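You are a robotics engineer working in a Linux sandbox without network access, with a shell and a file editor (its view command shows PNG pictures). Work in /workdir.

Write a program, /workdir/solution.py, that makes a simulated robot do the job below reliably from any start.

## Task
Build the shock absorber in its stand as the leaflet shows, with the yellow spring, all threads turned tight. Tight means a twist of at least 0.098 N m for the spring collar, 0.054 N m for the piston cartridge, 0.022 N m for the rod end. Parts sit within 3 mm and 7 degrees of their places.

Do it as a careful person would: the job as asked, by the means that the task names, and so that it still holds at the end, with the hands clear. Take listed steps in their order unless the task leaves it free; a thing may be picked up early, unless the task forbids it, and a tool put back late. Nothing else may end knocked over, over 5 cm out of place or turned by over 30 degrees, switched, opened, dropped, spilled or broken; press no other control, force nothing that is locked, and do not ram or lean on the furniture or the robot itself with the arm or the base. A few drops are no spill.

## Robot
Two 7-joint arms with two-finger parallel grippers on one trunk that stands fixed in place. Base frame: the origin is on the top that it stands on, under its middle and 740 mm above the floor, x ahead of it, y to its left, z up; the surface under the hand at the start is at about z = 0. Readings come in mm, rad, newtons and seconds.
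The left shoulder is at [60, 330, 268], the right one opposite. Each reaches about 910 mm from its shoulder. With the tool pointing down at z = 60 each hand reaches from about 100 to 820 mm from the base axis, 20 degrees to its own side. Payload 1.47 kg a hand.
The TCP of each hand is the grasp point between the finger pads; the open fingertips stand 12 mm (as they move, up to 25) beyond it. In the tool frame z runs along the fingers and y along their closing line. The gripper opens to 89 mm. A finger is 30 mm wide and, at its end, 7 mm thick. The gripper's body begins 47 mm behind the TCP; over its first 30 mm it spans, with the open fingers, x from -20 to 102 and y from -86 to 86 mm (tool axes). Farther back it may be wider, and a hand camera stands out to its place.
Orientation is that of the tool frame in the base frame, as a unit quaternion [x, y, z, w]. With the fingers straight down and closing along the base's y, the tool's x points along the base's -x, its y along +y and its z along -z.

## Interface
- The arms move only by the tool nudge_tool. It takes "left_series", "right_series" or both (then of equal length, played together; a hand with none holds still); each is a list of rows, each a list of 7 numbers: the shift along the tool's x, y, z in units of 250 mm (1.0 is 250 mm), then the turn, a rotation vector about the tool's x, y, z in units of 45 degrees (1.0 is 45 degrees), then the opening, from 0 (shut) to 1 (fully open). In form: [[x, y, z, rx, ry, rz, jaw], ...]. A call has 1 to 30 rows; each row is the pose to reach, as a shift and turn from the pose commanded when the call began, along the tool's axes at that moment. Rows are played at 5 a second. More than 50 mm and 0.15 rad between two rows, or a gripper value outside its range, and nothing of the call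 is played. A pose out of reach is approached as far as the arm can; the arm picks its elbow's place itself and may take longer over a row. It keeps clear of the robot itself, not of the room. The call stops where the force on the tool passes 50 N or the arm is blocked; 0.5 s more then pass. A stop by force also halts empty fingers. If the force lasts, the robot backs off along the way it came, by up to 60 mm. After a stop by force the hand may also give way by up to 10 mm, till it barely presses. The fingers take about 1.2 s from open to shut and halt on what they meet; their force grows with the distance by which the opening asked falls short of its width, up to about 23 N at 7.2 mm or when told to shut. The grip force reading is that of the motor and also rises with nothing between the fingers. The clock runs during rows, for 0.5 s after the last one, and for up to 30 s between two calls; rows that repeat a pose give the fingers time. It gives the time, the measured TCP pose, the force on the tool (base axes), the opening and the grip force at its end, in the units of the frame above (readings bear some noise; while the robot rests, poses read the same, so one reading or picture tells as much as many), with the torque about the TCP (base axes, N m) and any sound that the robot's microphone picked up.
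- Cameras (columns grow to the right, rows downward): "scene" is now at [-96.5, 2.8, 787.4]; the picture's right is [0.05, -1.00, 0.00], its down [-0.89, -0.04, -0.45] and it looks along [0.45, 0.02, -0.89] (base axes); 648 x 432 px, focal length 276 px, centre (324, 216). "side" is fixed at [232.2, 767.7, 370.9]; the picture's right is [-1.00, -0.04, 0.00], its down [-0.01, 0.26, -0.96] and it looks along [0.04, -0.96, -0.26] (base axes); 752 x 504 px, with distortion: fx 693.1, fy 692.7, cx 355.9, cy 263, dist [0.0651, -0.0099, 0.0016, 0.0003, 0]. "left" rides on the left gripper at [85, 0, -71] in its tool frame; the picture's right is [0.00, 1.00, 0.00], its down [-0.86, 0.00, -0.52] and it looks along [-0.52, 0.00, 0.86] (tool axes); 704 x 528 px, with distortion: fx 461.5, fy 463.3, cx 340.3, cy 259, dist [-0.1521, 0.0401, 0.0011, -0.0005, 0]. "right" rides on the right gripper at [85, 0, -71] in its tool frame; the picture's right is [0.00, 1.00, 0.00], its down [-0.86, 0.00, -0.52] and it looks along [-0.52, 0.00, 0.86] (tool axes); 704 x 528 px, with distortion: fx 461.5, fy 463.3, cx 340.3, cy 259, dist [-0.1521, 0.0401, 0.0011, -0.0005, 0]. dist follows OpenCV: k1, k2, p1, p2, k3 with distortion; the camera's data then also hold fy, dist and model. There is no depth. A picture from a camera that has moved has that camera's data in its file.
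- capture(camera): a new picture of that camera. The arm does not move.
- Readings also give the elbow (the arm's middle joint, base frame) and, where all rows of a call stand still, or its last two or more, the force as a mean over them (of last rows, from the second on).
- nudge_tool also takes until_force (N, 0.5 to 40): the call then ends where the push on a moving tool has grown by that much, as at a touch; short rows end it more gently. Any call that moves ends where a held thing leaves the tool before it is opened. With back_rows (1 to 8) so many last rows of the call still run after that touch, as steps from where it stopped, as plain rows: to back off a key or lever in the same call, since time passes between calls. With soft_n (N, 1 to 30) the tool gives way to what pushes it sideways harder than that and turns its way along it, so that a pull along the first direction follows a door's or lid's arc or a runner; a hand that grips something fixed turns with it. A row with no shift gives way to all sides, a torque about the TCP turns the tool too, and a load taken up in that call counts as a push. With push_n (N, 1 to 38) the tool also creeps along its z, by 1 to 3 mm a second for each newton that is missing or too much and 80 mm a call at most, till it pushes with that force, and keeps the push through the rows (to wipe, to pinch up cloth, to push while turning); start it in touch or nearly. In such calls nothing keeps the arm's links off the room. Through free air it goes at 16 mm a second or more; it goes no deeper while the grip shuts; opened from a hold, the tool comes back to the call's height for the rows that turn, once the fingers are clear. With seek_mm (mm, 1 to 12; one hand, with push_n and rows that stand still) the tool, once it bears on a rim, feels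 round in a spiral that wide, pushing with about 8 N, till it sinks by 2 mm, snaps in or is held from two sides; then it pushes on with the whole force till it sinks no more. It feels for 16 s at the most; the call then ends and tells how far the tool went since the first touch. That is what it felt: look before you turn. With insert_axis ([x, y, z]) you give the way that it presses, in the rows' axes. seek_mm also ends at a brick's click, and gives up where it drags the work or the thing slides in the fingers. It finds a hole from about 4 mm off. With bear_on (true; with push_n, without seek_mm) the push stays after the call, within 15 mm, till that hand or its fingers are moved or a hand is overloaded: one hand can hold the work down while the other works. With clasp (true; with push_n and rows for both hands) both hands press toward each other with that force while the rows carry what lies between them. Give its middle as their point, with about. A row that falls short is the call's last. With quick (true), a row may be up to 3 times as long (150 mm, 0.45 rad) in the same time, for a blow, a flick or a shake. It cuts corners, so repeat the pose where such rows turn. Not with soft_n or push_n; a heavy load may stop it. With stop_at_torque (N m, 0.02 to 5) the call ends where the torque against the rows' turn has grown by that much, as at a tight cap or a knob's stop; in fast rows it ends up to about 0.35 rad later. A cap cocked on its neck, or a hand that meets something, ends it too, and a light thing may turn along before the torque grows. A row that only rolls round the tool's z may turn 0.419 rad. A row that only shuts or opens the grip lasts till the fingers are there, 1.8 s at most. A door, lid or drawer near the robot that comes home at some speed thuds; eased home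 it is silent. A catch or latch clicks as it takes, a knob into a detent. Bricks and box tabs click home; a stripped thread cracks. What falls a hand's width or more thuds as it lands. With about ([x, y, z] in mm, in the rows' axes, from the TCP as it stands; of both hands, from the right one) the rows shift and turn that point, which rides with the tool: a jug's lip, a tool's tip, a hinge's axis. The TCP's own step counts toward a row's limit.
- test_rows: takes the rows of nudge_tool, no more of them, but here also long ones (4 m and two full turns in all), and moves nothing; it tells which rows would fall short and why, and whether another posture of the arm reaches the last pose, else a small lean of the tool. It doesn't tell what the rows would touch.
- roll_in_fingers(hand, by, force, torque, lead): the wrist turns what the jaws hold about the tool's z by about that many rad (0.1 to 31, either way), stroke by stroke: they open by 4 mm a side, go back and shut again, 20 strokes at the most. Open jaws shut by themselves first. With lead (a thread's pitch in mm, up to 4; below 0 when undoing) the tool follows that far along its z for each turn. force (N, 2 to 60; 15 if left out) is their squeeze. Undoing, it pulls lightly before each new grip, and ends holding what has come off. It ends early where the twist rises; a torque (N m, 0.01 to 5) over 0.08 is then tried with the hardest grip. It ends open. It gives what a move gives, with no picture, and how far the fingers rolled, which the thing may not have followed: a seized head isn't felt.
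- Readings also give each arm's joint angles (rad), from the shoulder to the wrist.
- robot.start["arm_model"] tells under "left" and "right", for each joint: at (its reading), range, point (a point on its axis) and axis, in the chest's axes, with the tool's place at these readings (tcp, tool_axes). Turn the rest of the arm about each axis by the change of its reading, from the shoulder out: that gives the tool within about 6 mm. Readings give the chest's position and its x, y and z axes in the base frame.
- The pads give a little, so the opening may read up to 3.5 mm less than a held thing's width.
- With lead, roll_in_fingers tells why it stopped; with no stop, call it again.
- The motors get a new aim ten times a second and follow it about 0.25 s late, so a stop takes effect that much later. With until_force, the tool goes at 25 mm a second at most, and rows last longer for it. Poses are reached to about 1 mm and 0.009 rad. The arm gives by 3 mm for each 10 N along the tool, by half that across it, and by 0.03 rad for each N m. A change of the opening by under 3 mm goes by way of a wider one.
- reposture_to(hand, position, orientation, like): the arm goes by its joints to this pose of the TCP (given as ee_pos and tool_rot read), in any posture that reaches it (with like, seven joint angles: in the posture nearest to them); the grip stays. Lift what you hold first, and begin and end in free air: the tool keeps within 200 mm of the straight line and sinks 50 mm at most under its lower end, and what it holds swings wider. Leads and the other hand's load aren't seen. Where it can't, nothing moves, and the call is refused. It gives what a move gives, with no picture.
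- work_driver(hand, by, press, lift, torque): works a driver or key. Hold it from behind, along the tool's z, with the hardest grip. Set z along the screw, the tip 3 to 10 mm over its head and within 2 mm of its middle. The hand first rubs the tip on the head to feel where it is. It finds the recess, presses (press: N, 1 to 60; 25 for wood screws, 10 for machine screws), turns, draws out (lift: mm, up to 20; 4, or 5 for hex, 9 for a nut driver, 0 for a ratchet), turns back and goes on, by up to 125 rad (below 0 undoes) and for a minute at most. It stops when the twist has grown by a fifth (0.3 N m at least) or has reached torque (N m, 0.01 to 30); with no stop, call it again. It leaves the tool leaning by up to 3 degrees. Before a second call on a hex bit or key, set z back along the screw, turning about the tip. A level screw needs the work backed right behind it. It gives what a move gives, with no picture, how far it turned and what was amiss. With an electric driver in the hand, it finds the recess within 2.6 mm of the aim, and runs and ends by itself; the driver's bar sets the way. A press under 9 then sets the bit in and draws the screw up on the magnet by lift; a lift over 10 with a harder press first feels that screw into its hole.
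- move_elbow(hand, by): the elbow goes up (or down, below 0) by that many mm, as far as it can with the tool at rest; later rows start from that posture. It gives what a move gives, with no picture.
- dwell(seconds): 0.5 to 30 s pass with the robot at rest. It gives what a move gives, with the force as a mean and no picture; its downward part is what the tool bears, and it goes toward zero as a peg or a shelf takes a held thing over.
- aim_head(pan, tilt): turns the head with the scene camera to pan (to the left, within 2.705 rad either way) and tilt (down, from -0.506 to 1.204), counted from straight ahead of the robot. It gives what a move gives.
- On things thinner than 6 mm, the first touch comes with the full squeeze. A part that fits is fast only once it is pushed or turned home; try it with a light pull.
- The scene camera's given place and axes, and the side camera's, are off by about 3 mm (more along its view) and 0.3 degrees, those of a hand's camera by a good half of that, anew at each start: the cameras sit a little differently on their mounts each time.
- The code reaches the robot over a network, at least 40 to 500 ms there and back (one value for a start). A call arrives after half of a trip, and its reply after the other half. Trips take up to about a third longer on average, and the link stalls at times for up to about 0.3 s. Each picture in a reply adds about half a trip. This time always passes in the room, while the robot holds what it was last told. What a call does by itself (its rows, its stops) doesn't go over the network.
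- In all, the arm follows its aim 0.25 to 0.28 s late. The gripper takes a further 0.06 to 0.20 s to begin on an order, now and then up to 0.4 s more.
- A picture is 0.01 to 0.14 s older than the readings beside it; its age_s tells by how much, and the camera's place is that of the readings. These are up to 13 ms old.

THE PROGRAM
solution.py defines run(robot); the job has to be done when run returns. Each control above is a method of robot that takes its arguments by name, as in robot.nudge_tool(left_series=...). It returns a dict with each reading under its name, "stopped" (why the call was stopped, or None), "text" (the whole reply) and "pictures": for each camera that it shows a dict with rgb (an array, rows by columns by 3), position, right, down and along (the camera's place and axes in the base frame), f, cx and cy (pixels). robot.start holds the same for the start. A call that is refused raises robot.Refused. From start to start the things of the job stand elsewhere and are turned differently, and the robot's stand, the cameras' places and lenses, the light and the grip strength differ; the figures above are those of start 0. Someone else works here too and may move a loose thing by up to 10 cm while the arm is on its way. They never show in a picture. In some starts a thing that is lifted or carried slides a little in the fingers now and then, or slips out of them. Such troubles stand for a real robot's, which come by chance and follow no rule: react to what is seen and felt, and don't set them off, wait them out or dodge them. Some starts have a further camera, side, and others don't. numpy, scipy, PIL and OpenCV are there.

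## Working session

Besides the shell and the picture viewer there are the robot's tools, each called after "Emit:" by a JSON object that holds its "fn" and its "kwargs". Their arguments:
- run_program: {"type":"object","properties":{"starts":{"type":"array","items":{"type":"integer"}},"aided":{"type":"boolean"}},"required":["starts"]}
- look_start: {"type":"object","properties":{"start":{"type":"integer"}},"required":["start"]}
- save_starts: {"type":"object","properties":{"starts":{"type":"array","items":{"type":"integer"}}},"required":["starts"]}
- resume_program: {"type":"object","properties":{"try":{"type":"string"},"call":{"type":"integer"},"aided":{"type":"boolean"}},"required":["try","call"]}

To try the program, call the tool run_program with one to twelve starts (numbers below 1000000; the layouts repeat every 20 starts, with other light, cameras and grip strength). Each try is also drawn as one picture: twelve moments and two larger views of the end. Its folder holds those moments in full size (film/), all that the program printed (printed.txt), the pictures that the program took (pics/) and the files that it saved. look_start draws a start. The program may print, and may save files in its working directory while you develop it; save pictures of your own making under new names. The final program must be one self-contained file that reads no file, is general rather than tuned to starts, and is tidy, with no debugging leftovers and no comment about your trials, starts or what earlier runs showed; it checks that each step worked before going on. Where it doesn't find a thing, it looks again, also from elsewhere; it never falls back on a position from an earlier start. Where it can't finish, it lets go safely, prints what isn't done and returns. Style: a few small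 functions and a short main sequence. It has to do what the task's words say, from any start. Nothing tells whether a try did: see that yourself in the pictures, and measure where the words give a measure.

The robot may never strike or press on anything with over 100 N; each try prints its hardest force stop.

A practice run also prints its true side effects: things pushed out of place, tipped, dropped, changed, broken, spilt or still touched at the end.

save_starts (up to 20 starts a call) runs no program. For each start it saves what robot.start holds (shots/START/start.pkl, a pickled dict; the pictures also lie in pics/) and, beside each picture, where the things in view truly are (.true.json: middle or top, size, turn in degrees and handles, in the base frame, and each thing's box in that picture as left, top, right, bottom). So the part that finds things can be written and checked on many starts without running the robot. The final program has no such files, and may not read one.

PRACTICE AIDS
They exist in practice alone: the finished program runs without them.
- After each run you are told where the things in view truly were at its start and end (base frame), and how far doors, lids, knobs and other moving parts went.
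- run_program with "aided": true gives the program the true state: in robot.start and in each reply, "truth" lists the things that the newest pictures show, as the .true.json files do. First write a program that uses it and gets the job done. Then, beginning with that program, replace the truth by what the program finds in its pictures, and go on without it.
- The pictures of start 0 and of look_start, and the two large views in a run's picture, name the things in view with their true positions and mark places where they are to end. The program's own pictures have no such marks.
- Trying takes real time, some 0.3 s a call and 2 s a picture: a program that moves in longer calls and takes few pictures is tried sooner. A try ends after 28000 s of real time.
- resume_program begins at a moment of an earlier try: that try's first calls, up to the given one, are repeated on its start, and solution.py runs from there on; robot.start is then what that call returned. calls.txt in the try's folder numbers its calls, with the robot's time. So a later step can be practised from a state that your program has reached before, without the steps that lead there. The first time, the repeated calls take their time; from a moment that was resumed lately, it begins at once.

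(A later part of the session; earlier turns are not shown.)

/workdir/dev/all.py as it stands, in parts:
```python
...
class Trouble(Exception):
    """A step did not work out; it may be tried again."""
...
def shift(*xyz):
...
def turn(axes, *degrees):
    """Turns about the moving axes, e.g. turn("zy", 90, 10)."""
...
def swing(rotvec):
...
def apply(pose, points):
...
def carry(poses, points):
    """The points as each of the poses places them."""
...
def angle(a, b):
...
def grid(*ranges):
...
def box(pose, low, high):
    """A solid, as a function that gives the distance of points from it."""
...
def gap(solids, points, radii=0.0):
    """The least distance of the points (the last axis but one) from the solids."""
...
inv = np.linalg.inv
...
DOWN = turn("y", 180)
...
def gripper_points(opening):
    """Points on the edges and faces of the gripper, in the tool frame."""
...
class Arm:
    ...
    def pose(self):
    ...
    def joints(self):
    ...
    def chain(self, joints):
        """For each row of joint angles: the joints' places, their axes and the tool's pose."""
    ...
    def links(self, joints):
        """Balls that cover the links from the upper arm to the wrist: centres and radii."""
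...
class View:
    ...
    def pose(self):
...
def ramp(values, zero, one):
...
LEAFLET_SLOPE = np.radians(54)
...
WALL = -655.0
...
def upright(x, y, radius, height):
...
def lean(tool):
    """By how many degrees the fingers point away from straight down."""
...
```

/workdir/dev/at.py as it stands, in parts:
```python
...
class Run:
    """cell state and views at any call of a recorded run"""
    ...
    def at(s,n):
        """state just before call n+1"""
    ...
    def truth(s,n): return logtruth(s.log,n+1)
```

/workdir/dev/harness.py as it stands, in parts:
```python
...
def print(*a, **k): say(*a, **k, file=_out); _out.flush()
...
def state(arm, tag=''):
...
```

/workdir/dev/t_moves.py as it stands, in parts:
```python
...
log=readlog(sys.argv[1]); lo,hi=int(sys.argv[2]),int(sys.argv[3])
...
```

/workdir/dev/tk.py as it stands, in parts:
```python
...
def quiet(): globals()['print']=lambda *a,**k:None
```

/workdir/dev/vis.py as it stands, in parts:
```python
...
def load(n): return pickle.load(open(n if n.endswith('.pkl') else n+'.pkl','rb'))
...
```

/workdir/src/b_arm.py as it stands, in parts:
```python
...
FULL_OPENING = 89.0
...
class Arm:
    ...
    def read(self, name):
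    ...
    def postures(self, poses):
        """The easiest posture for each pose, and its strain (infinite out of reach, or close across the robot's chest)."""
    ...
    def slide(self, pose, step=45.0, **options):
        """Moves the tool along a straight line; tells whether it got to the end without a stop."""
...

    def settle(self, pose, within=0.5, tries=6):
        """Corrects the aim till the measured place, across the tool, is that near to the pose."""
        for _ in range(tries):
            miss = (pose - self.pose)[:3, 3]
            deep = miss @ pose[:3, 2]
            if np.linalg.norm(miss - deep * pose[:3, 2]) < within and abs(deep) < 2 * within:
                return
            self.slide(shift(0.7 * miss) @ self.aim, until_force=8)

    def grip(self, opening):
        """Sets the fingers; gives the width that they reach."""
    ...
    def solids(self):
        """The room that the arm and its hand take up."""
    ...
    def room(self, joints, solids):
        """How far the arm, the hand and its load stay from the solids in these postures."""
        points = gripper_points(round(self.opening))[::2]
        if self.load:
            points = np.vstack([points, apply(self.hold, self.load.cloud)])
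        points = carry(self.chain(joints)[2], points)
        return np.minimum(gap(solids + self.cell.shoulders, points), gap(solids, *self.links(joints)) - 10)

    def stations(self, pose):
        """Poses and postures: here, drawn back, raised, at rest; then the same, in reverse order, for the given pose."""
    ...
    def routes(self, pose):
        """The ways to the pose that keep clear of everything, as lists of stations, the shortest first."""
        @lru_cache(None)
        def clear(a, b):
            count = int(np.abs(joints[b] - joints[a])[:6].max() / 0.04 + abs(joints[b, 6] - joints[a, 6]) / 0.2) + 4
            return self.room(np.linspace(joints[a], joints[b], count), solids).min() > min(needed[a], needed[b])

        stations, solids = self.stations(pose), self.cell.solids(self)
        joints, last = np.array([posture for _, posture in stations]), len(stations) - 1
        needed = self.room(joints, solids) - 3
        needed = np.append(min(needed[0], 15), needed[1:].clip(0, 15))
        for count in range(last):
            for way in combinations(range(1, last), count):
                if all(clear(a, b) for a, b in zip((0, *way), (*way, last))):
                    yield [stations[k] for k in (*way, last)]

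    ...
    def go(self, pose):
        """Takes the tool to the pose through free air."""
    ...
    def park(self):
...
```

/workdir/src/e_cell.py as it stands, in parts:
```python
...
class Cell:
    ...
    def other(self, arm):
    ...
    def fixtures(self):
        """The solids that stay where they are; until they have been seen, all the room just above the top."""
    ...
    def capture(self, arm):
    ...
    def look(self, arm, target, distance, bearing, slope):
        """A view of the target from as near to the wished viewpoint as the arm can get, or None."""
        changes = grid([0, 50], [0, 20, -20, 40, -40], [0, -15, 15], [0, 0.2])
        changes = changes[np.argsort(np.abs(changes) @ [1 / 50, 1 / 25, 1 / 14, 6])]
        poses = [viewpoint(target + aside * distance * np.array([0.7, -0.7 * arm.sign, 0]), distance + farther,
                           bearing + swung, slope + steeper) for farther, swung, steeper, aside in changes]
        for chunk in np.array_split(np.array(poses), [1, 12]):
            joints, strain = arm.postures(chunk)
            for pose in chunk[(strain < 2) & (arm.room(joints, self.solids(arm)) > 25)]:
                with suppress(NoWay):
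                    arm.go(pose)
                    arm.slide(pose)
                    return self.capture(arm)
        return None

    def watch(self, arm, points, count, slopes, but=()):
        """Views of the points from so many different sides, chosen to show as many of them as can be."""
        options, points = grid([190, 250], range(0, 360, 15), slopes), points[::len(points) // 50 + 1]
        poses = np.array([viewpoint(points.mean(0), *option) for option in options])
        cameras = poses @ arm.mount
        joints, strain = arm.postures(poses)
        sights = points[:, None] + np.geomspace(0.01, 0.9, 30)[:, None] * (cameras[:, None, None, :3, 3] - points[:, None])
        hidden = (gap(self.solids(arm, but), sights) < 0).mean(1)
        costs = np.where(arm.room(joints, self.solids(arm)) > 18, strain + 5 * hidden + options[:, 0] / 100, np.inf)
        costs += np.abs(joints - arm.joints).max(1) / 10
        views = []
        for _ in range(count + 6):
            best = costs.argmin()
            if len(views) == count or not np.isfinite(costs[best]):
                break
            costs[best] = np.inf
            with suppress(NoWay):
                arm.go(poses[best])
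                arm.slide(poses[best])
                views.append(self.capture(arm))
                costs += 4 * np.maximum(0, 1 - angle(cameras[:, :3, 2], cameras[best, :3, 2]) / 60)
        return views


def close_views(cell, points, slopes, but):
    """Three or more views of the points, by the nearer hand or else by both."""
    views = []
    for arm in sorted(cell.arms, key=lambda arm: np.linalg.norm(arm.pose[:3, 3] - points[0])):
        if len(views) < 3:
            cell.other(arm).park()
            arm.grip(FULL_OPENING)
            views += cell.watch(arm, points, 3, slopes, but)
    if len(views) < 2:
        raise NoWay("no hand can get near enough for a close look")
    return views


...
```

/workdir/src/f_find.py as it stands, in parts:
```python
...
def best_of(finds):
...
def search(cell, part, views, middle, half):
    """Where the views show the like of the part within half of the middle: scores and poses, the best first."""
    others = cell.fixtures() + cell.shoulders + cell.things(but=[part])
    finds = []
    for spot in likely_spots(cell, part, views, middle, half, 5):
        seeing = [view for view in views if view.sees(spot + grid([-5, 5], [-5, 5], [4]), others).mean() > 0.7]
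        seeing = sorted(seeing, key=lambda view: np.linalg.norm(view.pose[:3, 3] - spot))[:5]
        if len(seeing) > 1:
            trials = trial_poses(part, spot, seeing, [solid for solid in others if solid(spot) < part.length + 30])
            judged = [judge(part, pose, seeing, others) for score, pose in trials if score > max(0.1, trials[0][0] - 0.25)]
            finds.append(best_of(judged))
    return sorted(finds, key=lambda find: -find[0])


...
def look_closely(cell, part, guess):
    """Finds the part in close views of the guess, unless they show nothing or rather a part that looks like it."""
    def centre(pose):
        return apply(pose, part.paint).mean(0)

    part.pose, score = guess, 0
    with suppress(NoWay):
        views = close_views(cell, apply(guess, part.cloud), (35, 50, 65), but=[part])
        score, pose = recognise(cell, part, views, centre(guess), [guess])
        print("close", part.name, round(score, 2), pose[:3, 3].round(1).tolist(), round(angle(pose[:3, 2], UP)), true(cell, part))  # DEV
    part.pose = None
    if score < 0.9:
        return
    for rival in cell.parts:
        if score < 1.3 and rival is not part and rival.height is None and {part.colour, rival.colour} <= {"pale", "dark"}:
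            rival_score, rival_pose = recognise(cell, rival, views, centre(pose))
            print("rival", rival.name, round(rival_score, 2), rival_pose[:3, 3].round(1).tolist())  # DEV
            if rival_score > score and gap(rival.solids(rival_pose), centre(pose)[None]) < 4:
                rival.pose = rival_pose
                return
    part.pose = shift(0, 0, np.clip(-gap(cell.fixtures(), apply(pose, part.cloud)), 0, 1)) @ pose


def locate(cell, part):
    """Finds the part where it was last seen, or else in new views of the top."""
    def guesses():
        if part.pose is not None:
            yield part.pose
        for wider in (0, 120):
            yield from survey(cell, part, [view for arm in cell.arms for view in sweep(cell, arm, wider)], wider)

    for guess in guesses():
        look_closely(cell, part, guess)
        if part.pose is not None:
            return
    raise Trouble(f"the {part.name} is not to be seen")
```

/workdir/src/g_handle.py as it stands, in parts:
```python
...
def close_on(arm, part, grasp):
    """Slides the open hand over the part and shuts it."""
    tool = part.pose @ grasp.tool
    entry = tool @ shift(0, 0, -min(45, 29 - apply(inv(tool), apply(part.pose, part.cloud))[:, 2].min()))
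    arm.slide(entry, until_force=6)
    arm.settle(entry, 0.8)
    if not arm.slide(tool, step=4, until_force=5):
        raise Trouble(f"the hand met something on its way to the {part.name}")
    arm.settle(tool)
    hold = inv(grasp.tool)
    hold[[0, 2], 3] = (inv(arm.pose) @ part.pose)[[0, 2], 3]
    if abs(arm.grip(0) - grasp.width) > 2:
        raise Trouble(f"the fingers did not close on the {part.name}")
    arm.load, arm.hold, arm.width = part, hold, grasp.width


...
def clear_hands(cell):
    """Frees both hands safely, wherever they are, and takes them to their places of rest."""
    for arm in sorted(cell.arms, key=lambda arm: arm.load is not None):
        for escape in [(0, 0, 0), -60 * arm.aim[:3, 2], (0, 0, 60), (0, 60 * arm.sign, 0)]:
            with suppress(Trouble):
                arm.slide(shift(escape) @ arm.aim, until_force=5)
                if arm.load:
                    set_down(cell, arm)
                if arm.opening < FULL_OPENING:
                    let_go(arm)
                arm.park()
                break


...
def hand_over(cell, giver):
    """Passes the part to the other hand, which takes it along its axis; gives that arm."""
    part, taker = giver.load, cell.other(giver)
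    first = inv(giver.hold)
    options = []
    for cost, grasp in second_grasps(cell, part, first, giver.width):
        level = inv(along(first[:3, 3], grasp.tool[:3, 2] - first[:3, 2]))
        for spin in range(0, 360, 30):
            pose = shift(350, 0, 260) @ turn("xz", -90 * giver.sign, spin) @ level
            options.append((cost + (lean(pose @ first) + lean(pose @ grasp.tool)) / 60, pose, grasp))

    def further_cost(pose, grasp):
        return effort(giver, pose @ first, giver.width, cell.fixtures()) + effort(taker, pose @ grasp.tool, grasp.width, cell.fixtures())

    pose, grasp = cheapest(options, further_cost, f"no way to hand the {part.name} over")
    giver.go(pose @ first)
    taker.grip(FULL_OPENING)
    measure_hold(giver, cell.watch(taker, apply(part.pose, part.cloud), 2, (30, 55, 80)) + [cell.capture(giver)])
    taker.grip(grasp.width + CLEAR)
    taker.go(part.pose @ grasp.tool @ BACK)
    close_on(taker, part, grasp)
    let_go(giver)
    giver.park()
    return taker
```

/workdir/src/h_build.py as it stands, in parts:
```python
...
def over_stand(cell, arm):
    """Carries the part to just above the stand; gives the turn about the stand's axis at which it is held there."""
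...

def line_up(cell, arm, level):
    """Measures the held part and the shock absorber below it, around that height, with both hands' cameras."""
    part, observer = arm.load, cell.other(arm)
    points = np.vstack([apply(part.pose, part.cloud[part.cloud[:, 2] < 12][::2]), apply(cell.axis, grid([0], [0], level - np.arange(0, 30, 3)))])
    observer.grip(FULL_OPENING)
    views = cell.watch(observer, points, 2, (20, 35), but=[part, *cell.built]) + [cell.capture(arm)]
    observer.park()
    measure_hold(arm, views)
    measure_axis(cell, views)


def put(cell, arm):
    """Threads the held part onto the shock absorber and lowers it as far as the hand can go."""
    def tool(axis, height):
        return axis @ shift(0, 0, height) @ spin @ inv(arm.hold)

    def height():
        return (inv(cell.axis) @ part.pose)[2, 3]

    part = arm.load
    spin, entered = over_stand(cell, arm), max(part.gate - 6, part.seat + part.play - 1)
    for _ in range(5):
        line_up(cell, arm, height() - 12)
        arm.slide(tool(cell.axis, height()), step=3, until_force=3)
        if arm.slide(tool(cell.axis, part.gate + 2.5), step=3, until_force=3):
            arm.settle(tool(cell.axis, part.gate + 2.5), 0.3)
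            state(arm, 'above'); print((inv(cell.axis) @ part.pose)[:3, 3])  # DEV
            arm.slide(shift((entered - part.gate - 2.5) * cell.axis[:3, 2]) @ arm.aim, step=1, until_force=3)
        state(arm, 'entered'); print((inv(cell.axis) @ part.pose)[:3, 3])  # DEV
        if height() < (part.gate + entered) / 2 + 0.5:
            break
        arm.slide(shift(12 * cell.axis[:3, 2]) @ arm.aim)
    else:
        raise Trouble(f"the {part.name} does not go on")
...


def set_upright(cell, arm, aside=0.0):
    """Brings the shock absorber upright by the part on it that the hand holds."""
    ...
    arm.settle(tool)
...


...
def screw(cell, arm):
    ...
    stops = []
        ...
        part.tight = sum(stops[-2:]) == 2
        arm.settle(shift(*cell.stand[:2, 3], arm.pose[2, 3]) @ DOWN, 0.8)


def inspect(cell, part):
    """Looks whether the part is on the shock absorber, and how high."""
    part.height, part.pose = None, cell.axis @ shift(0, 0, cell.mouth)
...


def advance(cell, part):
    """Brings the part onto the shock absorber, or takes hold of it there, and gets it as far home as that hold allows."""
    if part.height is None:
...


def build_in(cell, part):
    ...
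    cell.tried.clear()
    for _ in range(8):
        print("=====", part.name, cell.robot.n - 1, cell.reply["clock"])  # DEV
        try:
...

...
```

```bash
cd /workdir/dev && python t_moves.py 023_start10 276 298 | cut -c1-170; cat > /tmp/t.py <<'EOF'
import sys; sys.path.insert(0,'/workdir/dev')
from at import *
import builtins; P=builtins.print
R=Run('023_start10')
for k in range(278,296):
    cell=R.at(k); a=cell.arms[1]; g=upright(359,-219,13,88)
    P(k,R.log[k][0],a.pose[:3,3],round(lean(a.pose)),a.opening,'gap',round(gap([g],apply(a.pose,gripper_points(round(a.opening)))),1),round(gap([g],*a.links(a.joints[None]))[0],1), apply(cell.board,(40,-185,0)))
EOF
python /tmp/t.py; ls ../runs/023_start4 | head -20
```

```text
276 right 2 cmd [ 0. -0. -0.] got [-0.1  0.5  0. ] dq [2 0 1 0 0 0 2] Fz -0.1 
277 capture right [] [] 
278 reposture_to right [ 399. -235.  109.] [0.225, 0.115, 0.101, 2.246, -0.099, 1.199, -0.145]
279 right 2 cmd [ 0.  0. -0.] got [ 0.  -0.1  0. ] dq [ 0 -2 -2  2  0  0  2] Fz 0.2 
280 capture right [] [] 
281 reposture_to right [ 399. -235.  260.] [0.222, -0.068, 0.105, 1.998, -0.073, 1.621, -0.188]
282 reposture_to right [ 332. -217.  109.] [0.625, -0.358, 0.016, 2.796, -0.567, 0.836, -1.038]
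283 right 2 cmd [ 0. -0.  0.] got [ 0.  -0.2 -0.1] dq [ 0  2 -2  0  2  0  0] Fz 0.1 
284 capture right [] [] 
285 right 2 cmd [ 0. -0.  0.] got [1.2 2.2 3.9] dq [ 3 -7  3 -7  1  9 -2] Fz 6.0 
286 reposture_to right [ 334. -215.  260.] [0.705, -0.611, 0.005, 2.531, -0.426, 1.316, -1.255]
287 reposture_to right [ 357. -260.  105.] [0.265, -0.353, -0.038, 2.784, -0.017, 0.716, -1.803]
288 right 2 cmd [ 0. -0. -0.] got [ 0.3  0.2 -0.1] dq [ 0  0  0  0 -2 -4  2] Fz 0.0 
289 capture right [] [] 
290 right 2 cmd [ -0.03   0.02 -15.  ] got [ -0.7  -0.6 -15.1] dq [  2  44  -4  19   0 -61  -2] Fz -0.4 
291 right 2 cmd [0.3  0.54 0.21] got [0.7 0.5 0.1] dq [ 0  2  2 -3  0  0  2] Fz 0.1 
292 right 13 cmd [ -0.38  -0.49 -45.21] got [ -0.6   0.2 -45.2] dq [   5  164   -5   31    7 -194   -5] Fz 0.5 
293 right 2 cmd [-0. -0.  0.] got [0. 0. 0.] dq [ 0 -2  0  0  0  0  0] Fz -0.3 
294 right 5 cmd [ 0.04 -0.03 25.  ] got [-0.1 -0.4 24.7] dq [ -1 -94   1 -12  -5 108   3] Fz -0.8 
295 right 3 cmd [ 0.09 -0.06 55.  ] got [ 0.3 -1.  54.8] dq [  -2 -168   -1  -58   -6  226    2] Fz -0.4 
296 reposture_to right [ 357. -262.  260.] [0.278, -0.593, -0.042, 2.482, -0.024, 1.255, -1.794]
297 reposture_to right [289. -33. 136.] [0.909, -0.178, 0.009, 2.519, -0.005, 0.805, -2.484]
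298 right 2 cmd [-0. -0.  0.] got [ 0.3 -0.2  0.4] dq [ 0 -2  0  0  2 -2  0] Fz 0.0 
278 reposture_to [ 399.3 -235.3  108.6] 24 89.0 gap 13.8 166.4 [ 359.27 -218.78    0.  ]
279 nudge_tool [ 399.3 -235.4  108.6] 24 89.0 gap 13.9 166.4 [ 359.27 -218.78    0.  ]
280 capture [ 399.3 -235.4  108.6] 24 89.0 gap 13.9 166.4 [ 359.27 -218.78    0.  ]
281 reposture_to [ 399.4 -235.3  260.1] 24 89.0 gap 156.9 313.1 [ 359.27 -218.78    0.  ]
282 reposture_to [ 332.3 -217.1  108.8] 24 89.0 gap 15.4 164.3 [ 359.27 -218.78    0.  ]
283 nudge_tool [ 332.3 -217.3  108.7] 24 89.0 gap 15.2 163.7 [ 359.27 -218.78    0.  ]
284 capture [ 332.3 -217.3  108.7] 24 33.8 gap -2.8 163.7 [ 359.27 -218.78    0.  ]
285 nudge_tool [ 333.5 -215.1  112.6] 24 33.8 gap 1.2 167.5 [ 359.27 -218.78    0.  ]
286 reposture_to [ 333.5 -214.6  259.9] 24 33.8 gap 143.9 307.6 [ 359.27 -218.78    0.  ]
287 reposture_to [ 357.3 -260.4  105.1] 0 33.8 gap 8.0 160.3 [ 359.27 -218.78    0.  ]
288 nudge_tool [ 357.6 -260.2  105. ] 0 33.8 gap 8.0 160.4 [ 359.27 -218.78    0.  ]
289 capture [ 357.6 -260.2  105. ] 0 33.8 gap 8.0 160.4 [ 359.27 -218.78    0.  ]
290 nudge_tool [ 356.9 -260.8   89.9] 0 33.8 gap 8.2 145.5 [ 359.27 -218.78    0.  ]
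291 nudge_tool [ 357.6 -260.3   90. ] 0 33.8 gap 8.0 145.7 [ 359.27 -218.78    0.  ]
292 nudge_tool [ 357.  -260.1   44.8] 0 0 gap 3.8 101.8 [ 359.27 -218.78    0.  ]
293 nudge_tool [ 357.  -260.1   44.8] 0 0 gap 3.8 102.3 [ 359.27 -218.78    0.  ]
294 nudge_tool [ 356.9 -260.5   69.5] 0 0 gap 8.0 125.8 [ 359.27 -218.78    0.  ]
295 nudge_tool [ 357.2 -261.5  124.3] 0 0 gap 17.8 179.2 [ 359.27 -218.78    0.  ]
calls.txt
film
film.png
log.pkl
out.txt
pics
printed.txt
solution.py
states.pkl
```

```bash
cd /workdir/dev && cat > t_gaps.py <<'EOF'
# least gaps of the arms from the leaflet, wall and green spring, at the calls' ends and along joint-space lines
from at import *
import builtins; P=builtins.print
for run in sys.argv[1:]:
    R=Run(run); out=[]; last=None; cell=R.at(max(R.st)); 
    S={'leaflet':[box(cell.leaflet @ turn("y", -np.degrees(LEAFLET_SLOPE)), (0, -212, -150), (330, 212, 0))],'green':[upright(*apply(cell.board,(40,-185,0))[:2],13,88)],'wall':[lambda p:p[...,1]-cell.board[1,3]-WALL]}
    for k,(n,kw,r) in enumerate(R.log):
        if not isinstance(r,dict) or 'left_ee_pos' not in r: continue
        if last is not None:
          for a in cell.arms:
            q0,q1=np.array(last[a.side+'_joint angles']),np.array(r[a.side+'_joint angles'])
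            if np.abs(q1-q0).max()<0.002: continue
            qs=np.linspace(q0,q1,8); pts=carry(a.chain(qs)[2],gripper_points(round(min(89,r[a.side+'_grip_width']))))
            for name,s in S.items(): out.append((name,round(min(gap(s,pts).min(),gap(s,*a.links(qs)).min()),1),k,a.side,n[:5],round(np.linalg.norm(r[a.side+'_ft_force']),1)))
        last=r
    for name in S: P(run,name,[o[1:] for o in sorted([o for o in out if o[0]==name],key=lambda o:o[1])[:4]])
EOF
OMP_NUM_THREADS=1 python t_gaps.py 023_start4 023_start10 023_start9 023_start0; tail -5 ../runs/023_start4/calls.txt; cat ../runs/023_start4/printed.txt | tail
```

```text
023_start4 leaflet [(13.1, 333, 'right', 'repos', 1.5), (15.6, 336, 'right', 'repos', 0.8), (24.6, 334, 'right', 'nudge', 0.5), (35.0, 501, 'left', 'repos', 0.8)]
023_start4 green [(10.8, 289, 'right', 'nudge', 0.4), (10.8, 290, 'right', 'nudge', 0.4), (10.9, 291, 'right', 'nudge', 1.0), (10.9, 293, 'right', 'nudge', 1.3)]
023_start4 wall [(156.0, 50, 'right', 'repos', 1.4), (156.0, 51, 'right', 'nudge', 0.8), (156.3, 53, 'right', 'repos', 0.2), (186.5, 35, 'right', 'nudge', 0.7)]
023_start10 leaflet [(3.6, 518, 'right', 'nudge', 1.5), (3.6, 519, 'right', 'nudge', 1.1), (3.6, 520, 'right', 'nudge', 0.5), (8.9, 516, 'right', 'nudge', 0.1)]
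023_start10 green [(-3.4, 285, 'right', 'nudge', 6.4), (0.8, 286, 'right', 'repos', 0.5), (3.5, 292, 'right', 'nudge', 0.6), (3.5, 293, 'right', 'nudge', 0.6)]
023_start10 wall [(87.0, 53, 'right', 'repos', 1.2), (104.3, 54, 'right', 'nudge', 0.8), (104.3, 56, 'right', 'repos', 0.9), (107.0, 493, 'right', 'repos', 0.6)]
023_start9 leaflet [(12.9, 299, 'left', 'repos', 0.8), (18.7, 302, 'left', 'repos', 0.6), (24.6, 313, 'right', 'nudge', 0.9), (24.6, 315, 'right', 'nudge', 0.2)]
023_start9 green [(32.6, 121, 'right', 'repos', 1.0), (33.4, 117, 'right', 'repos', 1.2), (48.0, 233, 'right', 'repos', 0.4), (48.0, 234, 'right', 'nudge', 0.8)]
023_start9 wall [(150.4, 50, 'right', 'repos', 1.2), (150.4, 51, 'right', 'nudge', 0.1), (150.8, 53, 'right', 'repos', 0.4), (153.3, 504, 'right', 'repos', 0.4)]
023_start0 leaflet [(17.4, 280, 'right', 'repos', 1.4), (17.5, 219, 'left', 'repos', 1.0), (17.5, 222, 'left', 'repos', 0.5), (19.2, 405, 'left', 'repos', 0.3)]
023_start0 green [(3.0, 229, 'right', 'nudge', 0.6), (3.0, 231, 'right', 'nudge', 0.6), (4.0, 228, 'right', 'nudge', 0.6), (5.8, 296, 'right', 'nudge', 1.3)]
023_start0 wall [(128.9, 53, 'right', 'repos', 0.3), (131.9, 50, 'right', 'repos', 0.9), (131.9, 51, 'right', 'nudge', 1.2), (133.0, 454, 'right', 'nudge', 0.9)]
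654 1466.2 s nudge_tool
655 1466.4 s capture
656 1468.9 s nudge_tool
657 1470.0 s nudge_tool
658 1472.6 s reposture_to
The shock absorber is built. 1 retries 366 MB 147 s
```

```bash
cd /workdir/dev && python t_moves.py 023_start4 330 337 | cut -c1-170; cat > /tmp/t.py <<'EOF'
import sys; sys.path.insert(0,'/workdir/dev')
from at import *
import builtins; P=builtins.print
for n in (4,10,9,0,3,14,16,1):
    R=Run(f'023_start{n}'); cell=R.at(max(R.st)); th=truth(n); t=[v for k,v in th.items() if 'leaf' in k]
    P(n,cell.leaflet[:3,3],round(np.degrees(np.arctan2(cell.leaflet[1,0],cell.leaflet[0,0])),1),t)
R=Run('023_start4')
for k in (332,333,335,336):
    cell=R.at(k); a=cell.arms[1]; S=[box(cell.leaflet @ turn("y", -np.degrees(LEAFLET_SLOPE)), (0, -212, -150), (330, 212, 0))]
    pts=apply(a.pose,gripper_points(89)); d=S[0](pts); P(k,a.pose[:3,3],d.min(),gripper_points(89)[d.argmin()],S[0](a.links(a.joints[None])[0][0])-a.links(a.joints[None])[1])
EOF
python /tmp/t.py; ls ../runs/023_start4/film ../runs/023_start4/pics | head -40
```

```text
330 reposture_to right [423.  83. 138.] [0.822, 0.471, 0.026, 1.644, 0.0, 1.185, 0.061]
331 right 2 cmd [ 0.  0. -0.] got [-0.2  1.   0.1] dq [ 0  4  0 -5  0  2  2] Fz -0.3 
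332 capture right [] [] 
333 reposture_to right [439.  29. 128.] [0.611, 0.344, -0.007, 1.918, 0.492, 1.016, 1.101]
334 right 2 cmd [ 0. -0.  0.] got [-0.1  0.3 -0.1] dq [ 2  0  0  0 -2  0 -1] Fz 0.3 
335 capture right [] [] 
336 reposture_to right [369.  98. 128.] [1.061, 0.398, 0.04, 1.829, -0.464, 1.1, -1.005]
337 right 2 cmd [0. 0. 0.] got [-0.2  0.1  0.2] dq [0 0 0 0 0 0 1] Fz -0.2 
4 [ 502.7  -220.55    0.  ] 12.1 [{'name': 'shock leaflet', 'centre': [593.0, -204.0, 133.0], 'size': [420.0, 193.0, 265.0], 'yaw': -78.0, 'tilt': 0, 'foot_top_z': [0.0, 265.0], 'box': [-40, 209, 218, 543]}]
10 [513.   -58.95   0.  ] -12.8 [{'name': 'shock leaflet', 'centre': [603.0, -79.0, 133.0], 'size': [420.0, 193.0, 265.0], 'yaw': -103.0, 'tilt': 0, 'foot_top_z': [0.0, 265.0], 'box': [-40, 224, 162, 550]}]
9 [515.7  -67.65   0.  ] -9.8 [{'name': 'shock leaflet', 'centre': [607.0, -81.0, 133.0], 'size': [420.0, 193.0, 265.0], 'yaw': -100.0, 'tilt': 0, 'foot_top_z': [0.0, 265.0], 'box': [-40, 229, 250, 554]}]
0 [ 515.   -139.65    0.  ] -4.7 [{'name': 'shock leaflet', 'centre': [607.0, -146.0, 133.0], 'size': [420.0, 193.0, 265.0], 'yaw': -94.0, 'tilt': 0, 'foot_top_z': [0.0, 265.0], 'box': [-40, 251, 244, 554]}]
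3 [369.69 -88.86   0.  ] 2.7 [{'name': 'shock leaflet', 'centre': [464.0, -87.0, 133.0], 'size': [420.0, 193.0, 265.0], 'yaw': -88.0, 'tilt': 0, 'foot_top_z': [0.0, 265.0], 'box': [-40, 177, 3, 273]}]
14 [ 509.1  -107.65    0.  ] 5.9 [{'name': 'shock leaflet', 'centre': [601.0, -104.0, 133.0], 'size': [420.0, 193.0, 265.0], 'yaw': -84.0, 'tilt': 0, 'foot_top_z': [0.0, 265.0], 'box': [-39, 169, 320, 556]}]
16 [456.69 -93.15   0.  ] 7.8 [{'name': 'shock leaflet', 'centre': [549.0, -84.0, 133.0], 'size': [420.0, 193.0, 265.0], 'yaw': -82.0, 'tilt': 0, 'foot_top_z': [0.0, 265.0], 'box': [-39, 173, 353, 556]}]
1 [ 503.99 -168.15    0.  ] 3.8 [{'name': 'shock leaflet', 'centre': [596.0, -160.0, 133.0], 'size': [420.0, 193.0, 265.0], 'yaw': -86.0, 'tilt': 0, 'foot_top_z': [0.0, 265.0], 'box': [-40, 235, 307, 556]}]
332 [423.4  82.8 138.4] 77.24802226648215 [  7.    87.71 -43.  ] [493.58 515.75 456.36 386.85 336.42 263.17 205.65 176.42]
333 [439.   28.7 127.9] 24.75742358534933 [112. -15. -64.] [505.66 539.91 477.57 394.31 332.43 245.55 170.05 128.29]
335 [438.9  29.  127.8] 24.396386349604086 [112. -15. -64.] [505.69 539.97 477.66 394.46 332.63 245.8  170.34 128.6 ]
336 [369.6  98.1 127.9] 160.49751159473956 [-15.   44.5  12. ] [510.46 549.52 498.03 438.56 397.74 341.   299.55 271.65]
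../runs/023_start4/film:
00_0s.png
01_30s.png
02_63s.png
03_140s.png
04_200s.png
05_280s.png
06_444s.png
07_670s.png
08_872s.png
09_1074s.png
10_1321s.png
11_1473s.png

../runs/023_start4/pics:
000_left.json
000_left.png
000_right.json
000_right.png
000_scene.json
000_scene.png
000_side.json
000_side.png
005_scene.json
005_scene.png
008_left.json
008_left.png
012_left.json
012_left.png
016_left.json
016_left.png
020_left.json
020_left.png
024_left.json
024_left.png
028_left.json
028_left.png
032_left.json
032_left.png
036_left.json
```

```bash
cd /workdir/dev && cat t_route.py t_route2.py t_plan2.py fake.py | head -150
```

```text
from at import *
import builtins
P=builtins.print; quiet()
def show(arm,pose):
    t=time.time(); st=arm.stations(pose); P(' room',arm.room(np.array([j for _,j in st]),arm.cell.solids(arm)).round())
    rs=list(islice(arm.routes(pose),3)); P(' ',[[p[:3,3].round().tolist() for p,j in r] for r in rs],round(time.time()-t,2))
R=Run('023_start9'); cell=R.at(642); show(cell.arms[1],cell.arms[1].rest)
R=Run('023_start16'); cell=R.at(371); part=cell.parts[4]; part.pose=shift(84.4,-147.8,0); arm,g=plan_grasp(cell,part); P(arm.side,part.pose@g.tool); arm.opening=g.width+CLEAR; show(arm,part.pose@g.tool@BACK)
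from at import *
import builtins
P=builtins.print; quiet()
def show(arm,pose):
    t=time.time(); st=arm.stations(pose); P(' room',arm.room(np.array([j for _,j in st]),arm.cell.solids(arm)).round())
    rs=list(islice(arm.routes(pose),3)); P(' ',[[p[:3,3].round().tolist() for p,j in r] for r in rs],round(time.time()-t,2))


for run,n in [('023_start16',371),('023_start16',444),('023_start10',615)]:
    R=Run(run); n=max(k for k in R.caps if k<=n+2); cell=R.at(n); part=next(p for p in cell.parts if p.height is None); P(n,part.name,part.pose[:3,3])
    cell.tried.clear(); arm,g=plan_grasp(cell,part); P(arm.side,(part.pose@g.tool)[:3].T); arm.opening=g.width+CLEAR; P(arm.pose[:3,3],arm.joints); show(arm,part.pose@g.tool@BACK)

# plans for the real layouts
from prep import *
quiet()
for n in map(int,sys.argv[1:]):
    cell,vs,th=prepared(n)
    for arm in cell.arms:
        j,_=arm.postures(arm.rest); cell.reply[arm.side+'_joint angles']=j[0]; cell.reply[arm.side+'_ee_pos']=arm.rest[:3,3]; cell.reply[arm.side+'_tool_rot']=Rotation.from_matrix(arm.rest[:3,:3]).as_quat(); arm.aim=arm.rest
    f=f'/tmp/poses{n}.pkl'
    if not os.path.exists(f):
        for part in cell.parts:
            fs=search(cell,part,vs,th[part.name]['centre'][:2],(25,25)); fs=[x for x in fs if len(part.pieces)==1 or abs(angle(x[1][:3,2],UP)-th[part.name]['tilt'])<30] or fs; part.pose=fs[0][1]
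        pickle.dump([p.pose for p in cell.parts],open(f,'wb'))
    for p,P in zip(cell.parts,pickle.load(open(f,'rb'))): p.pose=shift(0,0,np.clip(-gap(cell.fixtures(),apply(P,p.cloud)),0,1))@P
    out=[]
    for part in cell.parts:
        try:
            arm,g=plan_grasp(cell,part); ho=np.isinf(putting_cost(cell,part,g)); o=inv(g.tool)@[0,0,np.mean([b[:2] for b in part.bands if b[2]==g.width][0]),1]
            s=f"{arm.side[0]} p{lean(g.tool):.0f} l{lean(part.pose@g.tool):.0f} x{o[0]:.0f} z{o[2]:.0f}{' HO' if ho else ''}"
            if ho:
                arm.load,arm.hold,arm.width=part,inv(g.tool),g.width
                class Got(Exception): pass
                def go(p): raise Got(p)
                arm.go=go
                try: hand_over(cell,arm)
                except Got as e:
                    tb=e.__traceback__.tb_next; L=tb.tb_frame.f_locals; s+=f" >w{L['grasp'].width:.0f} z{inv(L['grasp'].tool)[2,3]:.0f} l{lean(e.args[0]):.0f},{lean(L['pose']@L['grasp'].tool):.0f}"
                except Trouble: s+=' NOHO'
                arm.load=None
            else:
                arm.load,arm.hold,arm.width=part,inv(g.tool),g.width; arm.go=lambda p:None; arm.slide=lambda p:None
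                try: sp=over_stand(cell,arm); s+='' if part.round or abs(sp[0,0])>.99 else ' ASKEW'
                except Trouble: s+=' NOPUT'
                arm.load=None
        except Trouble as e: s='NONE'
        out.append(f'{s:21s}'); part.height=part.seat; part.pose=cell.stand@part.place; cell.tried.clear()
    print(f'{n:2d}','|'.join(out),flush=True)
# kinematic stand-in robot for planner checks
from tk import *
class Fake:
    class Refused(Exception): pass
    def __init__(s,n):
        s.start=start(n); s.r=dict(s.start); s.t=0; s.verbose=True
    def setpose(s,h,P):
        s.r[h+'_ee_pos']=P[:3,3].tolist(); s.r[h+'_tool_rot']=Rotation.from_matrix(P[:3,:3]).as_quat().tolist()
    def reposture_to(s,hand,position,orientation,like):
        d=np.abs(np.array(like)-s.r[hand+'_joint angles']).max(); s.t+=d/.5+.7
        if s.verbose: print('   go',hand,np.round(position),np.round(like,1),round(d,1))
        s.r[hand+'_ee_pos']=position; s.r[hand+'_tool_rot']=orientation; s.r[hand+'_joint angles']=like; s.r['clock']=s.t; return dict(s.r)
    def nudge_tool(s,left_series=None,right_series=None,**k):
        h='left' if left_series else 'right'; row=np.array((left_series or right_series)[-1])
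        P=shift(s.r[h+'_ee_pos'])@swing(Rotation.from_quat(s.r[h+'_tool_rot']).as_rotvec())@shift(row[:3]*250)@swing(row[3:6]*np.pi/4)
        s.setpose(h,P); s.r[h+'_grip_width']=row[6]*89; s.t+=1
        arm=[a for a in s.cell.arms if a.side==h][0]; s.r[h+'_joint angles']=arm.refine(P[None],np.array([s.r[h+'_joint angles']]),0,12)[0][0].tolist()
        return dict(s.r)
    def aim_head(s,**k): return dict(s.r)
    def capture(s,camera): return dict(s.r)
```

```bash
cd /workdir && python - <<'EOF'
def sub(p,*pairs):
    s=open(p).read()
    for a,b in pairs:
        assert s.count(a)==1,(p,a,s.count(a))
        s=s.replace(a,b)
    open(p,'w').write(s)
sub('src/b_arm.py',
('''        """How far the arm, the hand and its load stay from the solids in these postures."""
        points = gripper_points(round(self.opening))[::2]
        if self.load:
            points = np.vstack([points, apply(self.hold, self.load.cloud)])
        points = carry(self.chain(joints)[2], points)
        return np.minimum(gap(solids + self.cell.shoulders, points), gap(solids, *self.links(joints)) - 10)
''','''        """How far the arm, the hand and its load (or the room to shut in) stay from each solid in these postures."""
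        points = gripper_points(round(self.opening))[::2]
        if self.load:
            points = np.vstack([points, apply(self.hold, self.load.cloud)])
        elif self.opening == FULL_OPENING:
            points = np.vstack([points, grid([-15, 15], range(-40, 41, 8), [20])])
        points, links = carry(self.chain(joints)[2], points), self.links(joints)
        rooms = [np.minimum(gap([solid], points), gap([solid], *links) - 10) for solid in solids]
        return np.array([*rooms, gap(self.cell.shoulders, points)])
'''),
('''            return self.room(np.linspace(joints[a], joints[b], count), solids).min() > min(needed[a], needed[b])
''','''            return all(self.room(np.linspace(joints[a], joints[b], count), solids).min(1) > needed[:, [a, b]].min(1))
'''),
('''        needed = self.room(joints, solids) - 3
        needed = np.append(min(needed[0], 15), needed[1:].clip(0, 15))
''','''        needed = np.clip(self.room(joints, solids) - 3, [-np.inf, *[8] * (last - 1), 0], 22)
'''),
('''    def settle(self, pose, within=0.5, tries=6):''','''    def settle(self, pose, within=0.6):'''),
('''        for _ in range(tries):
            miss''','''        for _ in range(5):
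            miss'''),
('shift(0.7 * miss) @ self.aim','shift(0.6 * miss) @ self.aim'),
)
sub('src/e_cell.py',
("(arm.room(joints, self.solids(arm)) > 25)","(arm.room(joints, self.solids(arm)).min(0) > 25)"),
('''    def watch(self, arm, points, count, slopes, but=()):
        """Views of the points from so many different sides, chosen to show as many of them as can be."""
        options, points = grid([190, 250], range(0, 360, 15), slopes), points[::len(points) // 50 + 1]
''','''    def watch(self, arm, points, slopes, but=(), given=()):
        """Adds to the given views till three, from different sides, show as many of the points as can be."""
        options, points = grid([190, 250, 310], range(0, 360, 15), slopes), points[::len(points) // 50 + 1]
'''),
('''        costs = np.where(arm.room(joints, self.solids(arm)) > 18, strain + 5 * hidden + options[:, 0] / 100, np.inf)
        costs += np.abs(joints - arm.joints).max(1) / 10
        views = []
        for _ in range(count + 6):
            best = costs.argmin()
            if len(views) == count or not np.isfinite(costs[best]):
                break
''','''        costs = strain + 5 * hidden + options[:, 0] / 100 + np.abs(joints - arm.joints).max(1) / 10
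        costs[arm.room(joints, self.solids(arm)).min(0) < 18] = np.inf
        views = list(given)
        for _ in range(9):
            best = np.argmin(costs + sum(4 * ramp(angle(cameras[:, :3, 2], view.pose[:3, 2]), 60, 0) for view in views))
            if len(views) == 3 or np.isinf(costs[best]):
                break
'''),
('''                costs += 4 * np.maximum(0, 1 - angle(cameras[:, :3, 2], cameras[best, :3, 2]) / 60)
''',''),
('''    """Three or more views of the points, by the nearer hand or else by both."""
    views = []
    for arm in sorted(cell.arms, key=lambda arm: np.linalg.norm(arm.pose[:3, 3] - points[0])):
        if len(views) < 3:
            cell.other(arm).park()
            arm.grip(FULL_OPENING)
            views += cell.watch(arm, points, 3, slopes, but)
''','''    """Views of the points from three sides, by the nearer hand or else by both."""
    views = []
    for arm in 2 * sorted(cell.arms, key=lambda arm: np.linalg.norm(arm.pose[:3, 3] - points[0])):
        if len(views) < 3:
            with suppress(NoWay):
                cell.other(arm).park()
            arm.grip(FULL_OPENING)
            views = cell.watch(arm, points, slopes, but, views)
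'''),
)
sub('src/f_find.py',
('''    """Finds the part in close views of the guess, unless they show nothing or rather a part that looks like it."""''',
 '''    """The part's score and pose in close views of the guess; no score if they rather show a part that looks like it."""'''),
('''    part.pose, score = guess, 0
''','''    part.pose, score, pose = guess, 0, guess
'''),
('''    if score < 0.9:
        return
    for rival in cell.parts:
        if score < 1.3 and''','''    for rival in cell.parts:
        if 0.85 < score < 1.3 and'''),
('''                rival.pose = rival_pose
                return
    part.pose = shift(0, 0, np.clip(-gap(cell.fixtures(), apply(pose, part.cloud)), 0, 1)) @ pose
''','''                rival.pose, score = rival_pose, 0
    return score, shift(0, 0, np.clip(-gap(cell.fixtures(), apply(pose, part.cloud)), 0, 1)) @ pose
'''),
('''def locate(cell, part):
    """Finds the part where it was last seen, or else in new views of the top."""''','''def locate(cell, part, enough):
    """Finds the part where it was last seen, or else in new views of the top; it looks on till a score is enough."""'''),
('''    for guess in guesses():
        look_closely(cell, part, guess)
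        if part.pose is not None:
            return
    raise Trouble(f"the {part.name} is not to be seen")
''','''    finds = []
    for guess in guesses():
        finds.append(look_closely(cell, part, guess))
        if finds[-1][0] > enough:
            break
    score, pose = best_of(finds)
    if score < 0.85:
        raise Trouble(f"the {part.name} is not to be seen")
    part.pose = pose
'''),
)
sub('src/g_handle.py',
('''    if not arm.slide(tool, step=4, until_force=5):
''','''    arm.slide(tool, step=4, until_force=5)
    if np.linalg.norm((arm.pose - tool)[:3, 3]) > 3:
'''),
("cell.watch(taker, apply(part.pose, part.cloud), 2, (30, 55, 80)) + [cell.capture(giver)])","cell.watch(taker, apply(part.pose, part.cloud), (30, 55, 80), given=[cell.capture(giver)]))"),
)
s=open('src/h_build.py').read()
a=s.index('def put(cell'); b=s.index('def set_upright')
s=s[:a]+'''def enter(cell, arm, spin):
    """Lowers the held part gently over the top of the shock absorber; gives the height of its foot if it went on."""
    def tool(foot):
        return cell.axis @ shift(0, 0, foot) @ spin @ inv(arm.hold)

    def height():
        return (inv(cell.axis) @ part.pose)[2, 3]

    part = arm.load
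    above, inside = part.gate + 2.5, max(part.gate - 6, part.seat + part.play - 1)
    arm.slide(tool(height()), step=3, until_force=3)
    if arm.slide(tool(above), step=3, until_force=3):
        for _ in range(3):
            arm.settle(tool(above))
            state(arm, 'above'); print((inv(cell.axis) @ part.pose)[:3, 3])  # DEV
            arm.slide(shift((inside - above) * cell.axis[:3, 2]) @ arm.aim, step=1, until_force=3)
            state(arm, 'entered'); print((inv(cell.axis) @ part.pose)[:3, 3])  # DEV
            if height() < inside + 2.3:
                return height()
            arm.slide(tool(above), step=3)
    arm.slide(shift(12 * cell.axis[:3, 2]) @ arm.aim)
    return None


def put(cell, arm):
    """Threads the held part onto the shock absorber."""
    part, spin = arm.load, over_stand(cell, arm)
    for _ in range(5):
        line_up(cell, arm)
        part.height = enter(cell, arm, spin)
        if part.height is not None:
            part.spin = np.degrees(np.arctan2(spin[1, 0], spin[0, 0]))
            return
    raise Trouble(f"the {part.name} does not go on")


'''+s[b:]
open('src/h_build.py','w').write(s)
sub('src/h_build.py',
('''def line_up(cell, arm, level):
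    """Measures the held part and the shock absorber below it, around that height, with both hands' cameras."""
    part, observer = arm.load, cell.other(arm)
    points = np.vstack([apply(part.pose, part.cloud[part.cloud[:, 2] < 12][::2]), apply(cell.axis, grid([0], [0], level - np.arange(0, 30, 3)))])
    observer.grip(FULL_OPENING)
    views = cell.watch(observer, points, 2, (20, 35), but=[part, *cell.built]) + [cell.capture(arm)]
''','''def line_up(cell, arm):
    """Measures the held part and the shock absorber below it with both hands' cameras."""
    part, observer = arm.load, cell.other(arm)
    foot = apply(part.pose, part.cloud[part.cloud[:, 2] < 12][::2])
    below = apply(cell.axis, grid([0], [0], part.pose[2, 3] - np.arange(12, 42, 3)))
    observer.grip(FULL_OPENING)
    views = cell.watch(observer, np.vstack([foot, below]), (20, 35), [part, *cell.built], [cell.capture(arm)])
'''),
('''        arm.settle(shift(*cell.stand[:2, 3], arm.pose[2, 3]) @ DOWN, 0.8)
''','''        arm.settle(shift(*cell.stand[:2, 3], part.seat + 0.5 + arm.hold[2, 3]) @ DOWN, 0.8)
'''),
('''def advance(cell, part):''','''def advance(cell, part, attempt):'''),
('''        locate(cell, part)
''','''        locate(cell, part, enough=min(0.95 + 0.1 * attempt, 1.25))
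'''),
('''    for _ in range(8):
        print("====="''','''    for attempt in range(8):
        print("====="'''),
('''            advance(cell, part)
''','''            advance(cell, part, attempt)
'''),
('''            with suppress(Trouble):
                inspect(cell, part)
        if part.done''','''            inspect(cell, part)
        if part.done'''),
)
EOF
cat > dev/t_routes.py <<'EOF'
# every reposture of the recorded runs: is there still a route to the final goal of each go()
from at import *
import builtins
P=builtins.print; quiet()
for run in sys.argv[1:]:
    R=Run(run); L=R.log; k=1; n=bad=more=0; t0=time.time()
    while k<len(L)-1:
        if L[k][0]!='reposture_to': k+=1; continue
        j=k
        while j+1<len(L) and L[j+1][0]=='reposture_to' and L[j+1][1]['hand']==L[k][1]['hand'] and np.abs(np.array(L[j][1]['position'])[[0,2]]-[340,400]).max()>1: j+=1
        if R.st.get(k-1) and isinstance(L[j][2],dict):
            cell=R.at(k-1); arm=cell.arms[L[k][1]['hand']=='right']; goal=shift(L[j][1]['position'])@swing(Rotation.from_quat(L[j][1]['orientation']).as_rotvec())
            try: r=next(arm.routes(goal),None)
            except NoWay: r=None
            n+=1
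            if r is None:
                bad+=1
                try: st=arm.stations(goal); P('  none',run,k,arm.side,arm.pose[:3,3].round(),goal[:3,3].round(),arm.opening,arm.room(np.array([q for _,q in st]),cell.solids(arm)).min(0).round())
                except NoWay: P('  unreachable',run,k,goal[:3,3].round())
            else: more+=len(r)-(j-k+1)
        k=j+1
    P(run,n,'goes',bad,'without route',more,'more stations',round(time.time()-t0),'s',flush=True)
EOF
cd dev; (OMP_NUM_THREADS=1 python t_routes.py 023_start10 023_start14 023_start9 023_start3 > /tmp/a1.txt 2>&1 & OMP_NUM_THREADS=1 python t_routes.py 023_start0 023_start4 023_start1 023_start16 > /tmp/a2.txt 2>&1; wait); cat /tmp/a1.txt /tmp/a2.txt | cut -c1-200
```

```text
  unreachable 023_start10 164 [159. 156.  93.]
  unreachable 023_start10 219 [154. 191.  86.]
  none 023_start10 325 right [289. -33. 172.] [337. -21. 172.] 89.0 [  7.  13.  33. 175. 175.  46.  50.  18.]
  none 023_start10 387 left [340. 380. 400.] [289.  25. 208.] 89.0 [178. 182. 178. 175. 175.  -3.  33.  10.]
  none 023_start10 390 left [289.  24. 208.] [340. 380. 400.] 89.0 [  9.  33.  -3. 175. 175. 164. 169. 161.]
023_start10 168 goes 5 without route 8 more stations 18 s
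  unreachable 023_start14 202 [231.   0. 106.]
  none 023_start14 252 left [290. -34. 170.] [254. -69. 172.] 89.0 [  8.  13.  33. 175. 175.  46.  50.  17.]
023_start14 130 goes 2 without route 29 more stations 15 s
  unreachable 023_start9 21 [ 202. -116.  248.]
  none 023_start9 264 right [ 340. -380.  400.] [ 289. -198.  156.] 89.0 [174. 171. 166. 175. 175.  -7.  30.  19.]
  none 023_start9 268 right [ 289. -197.  157.] [ 340. -380.  400.] 89.0 [ 19.  30.  -7. 175. 166. 171. 176. 166.]
  none 023_start9 284 left [ 288. -132.  168.] [ 265. -176.  172.] 89.0 [  7.  13.  34. 175. 175.  46.  50.  17.]
  unreachable 023_start9 288 [ 224. -116.  157.]
  none 023_start9 419 left [ 242. -120.  164.] [ 255. -193.  149.] 89.0 [ 15.  39.  34. 175. 175.   8.   6.  31.]
  none 023_start9 427 left [ 277. -182.  257.] [340. 380. 400.] 89.0 [ 30.  17. 175. 175. 170. 175. 167.]
  unreachable 023_start9 431 [ 240. -134.  257.]
  unreachable 023_start9 438 [ 205. -114.  248.]
  unreachable 023_start9 472 [ 205. -114.  248.]
  unreachable 023_start9 615 [164. 104.  90.]
  none 023_start9 635 right [ 340. -380.  400.] [ 307. -196.  206.] 89.0 [135. 173. 158. 135. 175.  -7.  27.  21.]
  none 023_start9 638 right [ 307. -196.  207.] [ 340. -380.  400.] 89.0 [ 20.  27.  -8. 175. 161. 167. 171. 162.]
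  none 023_start9 678 right [ 340. -380.  400.] [ 307. -197.  206.] 89.0 [146. 171. 157. 145. 175.  -7.  27.  15.]
  none 023_start9 681 right [ 307. -197.  206.] [ 340. -380.  400.] 89.0 [ 15.  28.  -7. 175. 161. 167. 171. 163.]
  none 023_start9 723 right [ 340. -380.  400.] [ 307. -197.  206.] 89.0 [145. 172. 158. 145. 175.  -7.  27.  15.]
  none 023_start9 726 right [ 307. -196.  206.] [ 340. -380.  400.] 89.0 [ 15.  27.  -7. 175. 161. 167. 171. 163.]
  unreachable 023_start9 805 [ 221. -134.  207.]
023_start9 210 goes 18 without route 40 more stations 21 s
  unreachable 023_start3 139 [154.  51. 129.]
  none 023_start3 152 right [255. 293.  91.] [247. 234.  90.] 89.0 [ 23. 175. 175.  57.  42.  53.]
  unreachable 023_start3 200 [165. -27. 122.]
  unreachable 023_start3 224 [155. -19. 122.]
  unreachable 023_start3 247 [127. 115. 105.]
  none 023_start3 286 right [188.  16. 170.] [232.  40. 172.] 89.0 [  8.  12.  33. 175. 175.  46.  50.  17.]
  unreachable 023_start3 289 [176.  63. 172.]
023_start3 120 goes 7 without route 14 more stations 8 s
  none 023_start0 266 right [288. -84. 168.] [337. -71. 172.] 89.0 [  7.  12.  34. 175. 175.  46.  50.  18.]
023_start0 168 goes 1 without route 43 more stations 19 s
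  unreachable 023_start4 21 [ 205. -108.  248.]
  none 023_start4 258 right [ 290. -132.  170.] [302. -87. 172.] 89.0 [  7.  11.  33. 175. 175.  46.  50.  17.]
  unreachable 023_start4 419 [ 139. -172.   94.]
  none 023_start4 470 right [ 339. -380.  400.] [ 290. -191.  213.] 89.0 [173. 169. 165. 175. 175.  -3.  33.   4.]
  none 023_start4 474 right [ 291. -191.  214.] [ 340. -380.  400.] 89.0 [  4.  33.  -2. 175. 151. 174. 182. 151.]
023_start4 141 goes 5 without route 28 more stations 17 s
  unreachable 023_start1 21 [ 213. -117.  248.]
  none 023_start1 139 left [ 276. -181.  130.] [ 332. -159.  129.] 89.0 [ 15.  31.  31. 175. 175.  42.  39.  16.]
  none 023_start1 269 right [ 288. -133.  169.] [302. -87. 172.] 89.0 [  7.  12.  33. 175. 175.  46.  50.  17.]
  none 023_start1 310 right [ 340. -380.  400.] [ 289. -194.  208.] 89.0 [152. 176. 165. 153. 175.  -4.  31.   9.]
  none 023_start1 313 right [ 289. -194.  208.] [ 340. -380.  400.] 89.0 [  8.  31.  -4. 175. 175. 165. 170. 161.]
  unreachable 023_start1 350 [149. -85. 102.]
  none 023_start1 472 left [341. 380. 400.] [ 214. -202.   90.] 89.0 [176. 176. 171. 175. 175.  25.  32.  42.]
  none 023_start1 476 left [ 214. -202.   90.] [340. 380. 400.] 89.0 [ 42.  32.  25. 175. 175. 173. 177. 170.]
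  unreachable 023_start1 501 [ 167. -140.   90.]
  unreachable 023_start1 505 [ 193. -158.   93.]
023_start1 141 goes 10 without route 14 more stations 13 s
  unreachable 023_start16 5 [135. -95. 141.]
  unreachable 023_start16 14 [189. -82. 149.]
  none 023_start16 281 right [239. -84. 169.] [287. -71. 172.] 89.0 [  8.  13.  34. 175. 175.  46.  50.  18.]
023_start16 129 goes 3 without route -20 more stations 14 s
```

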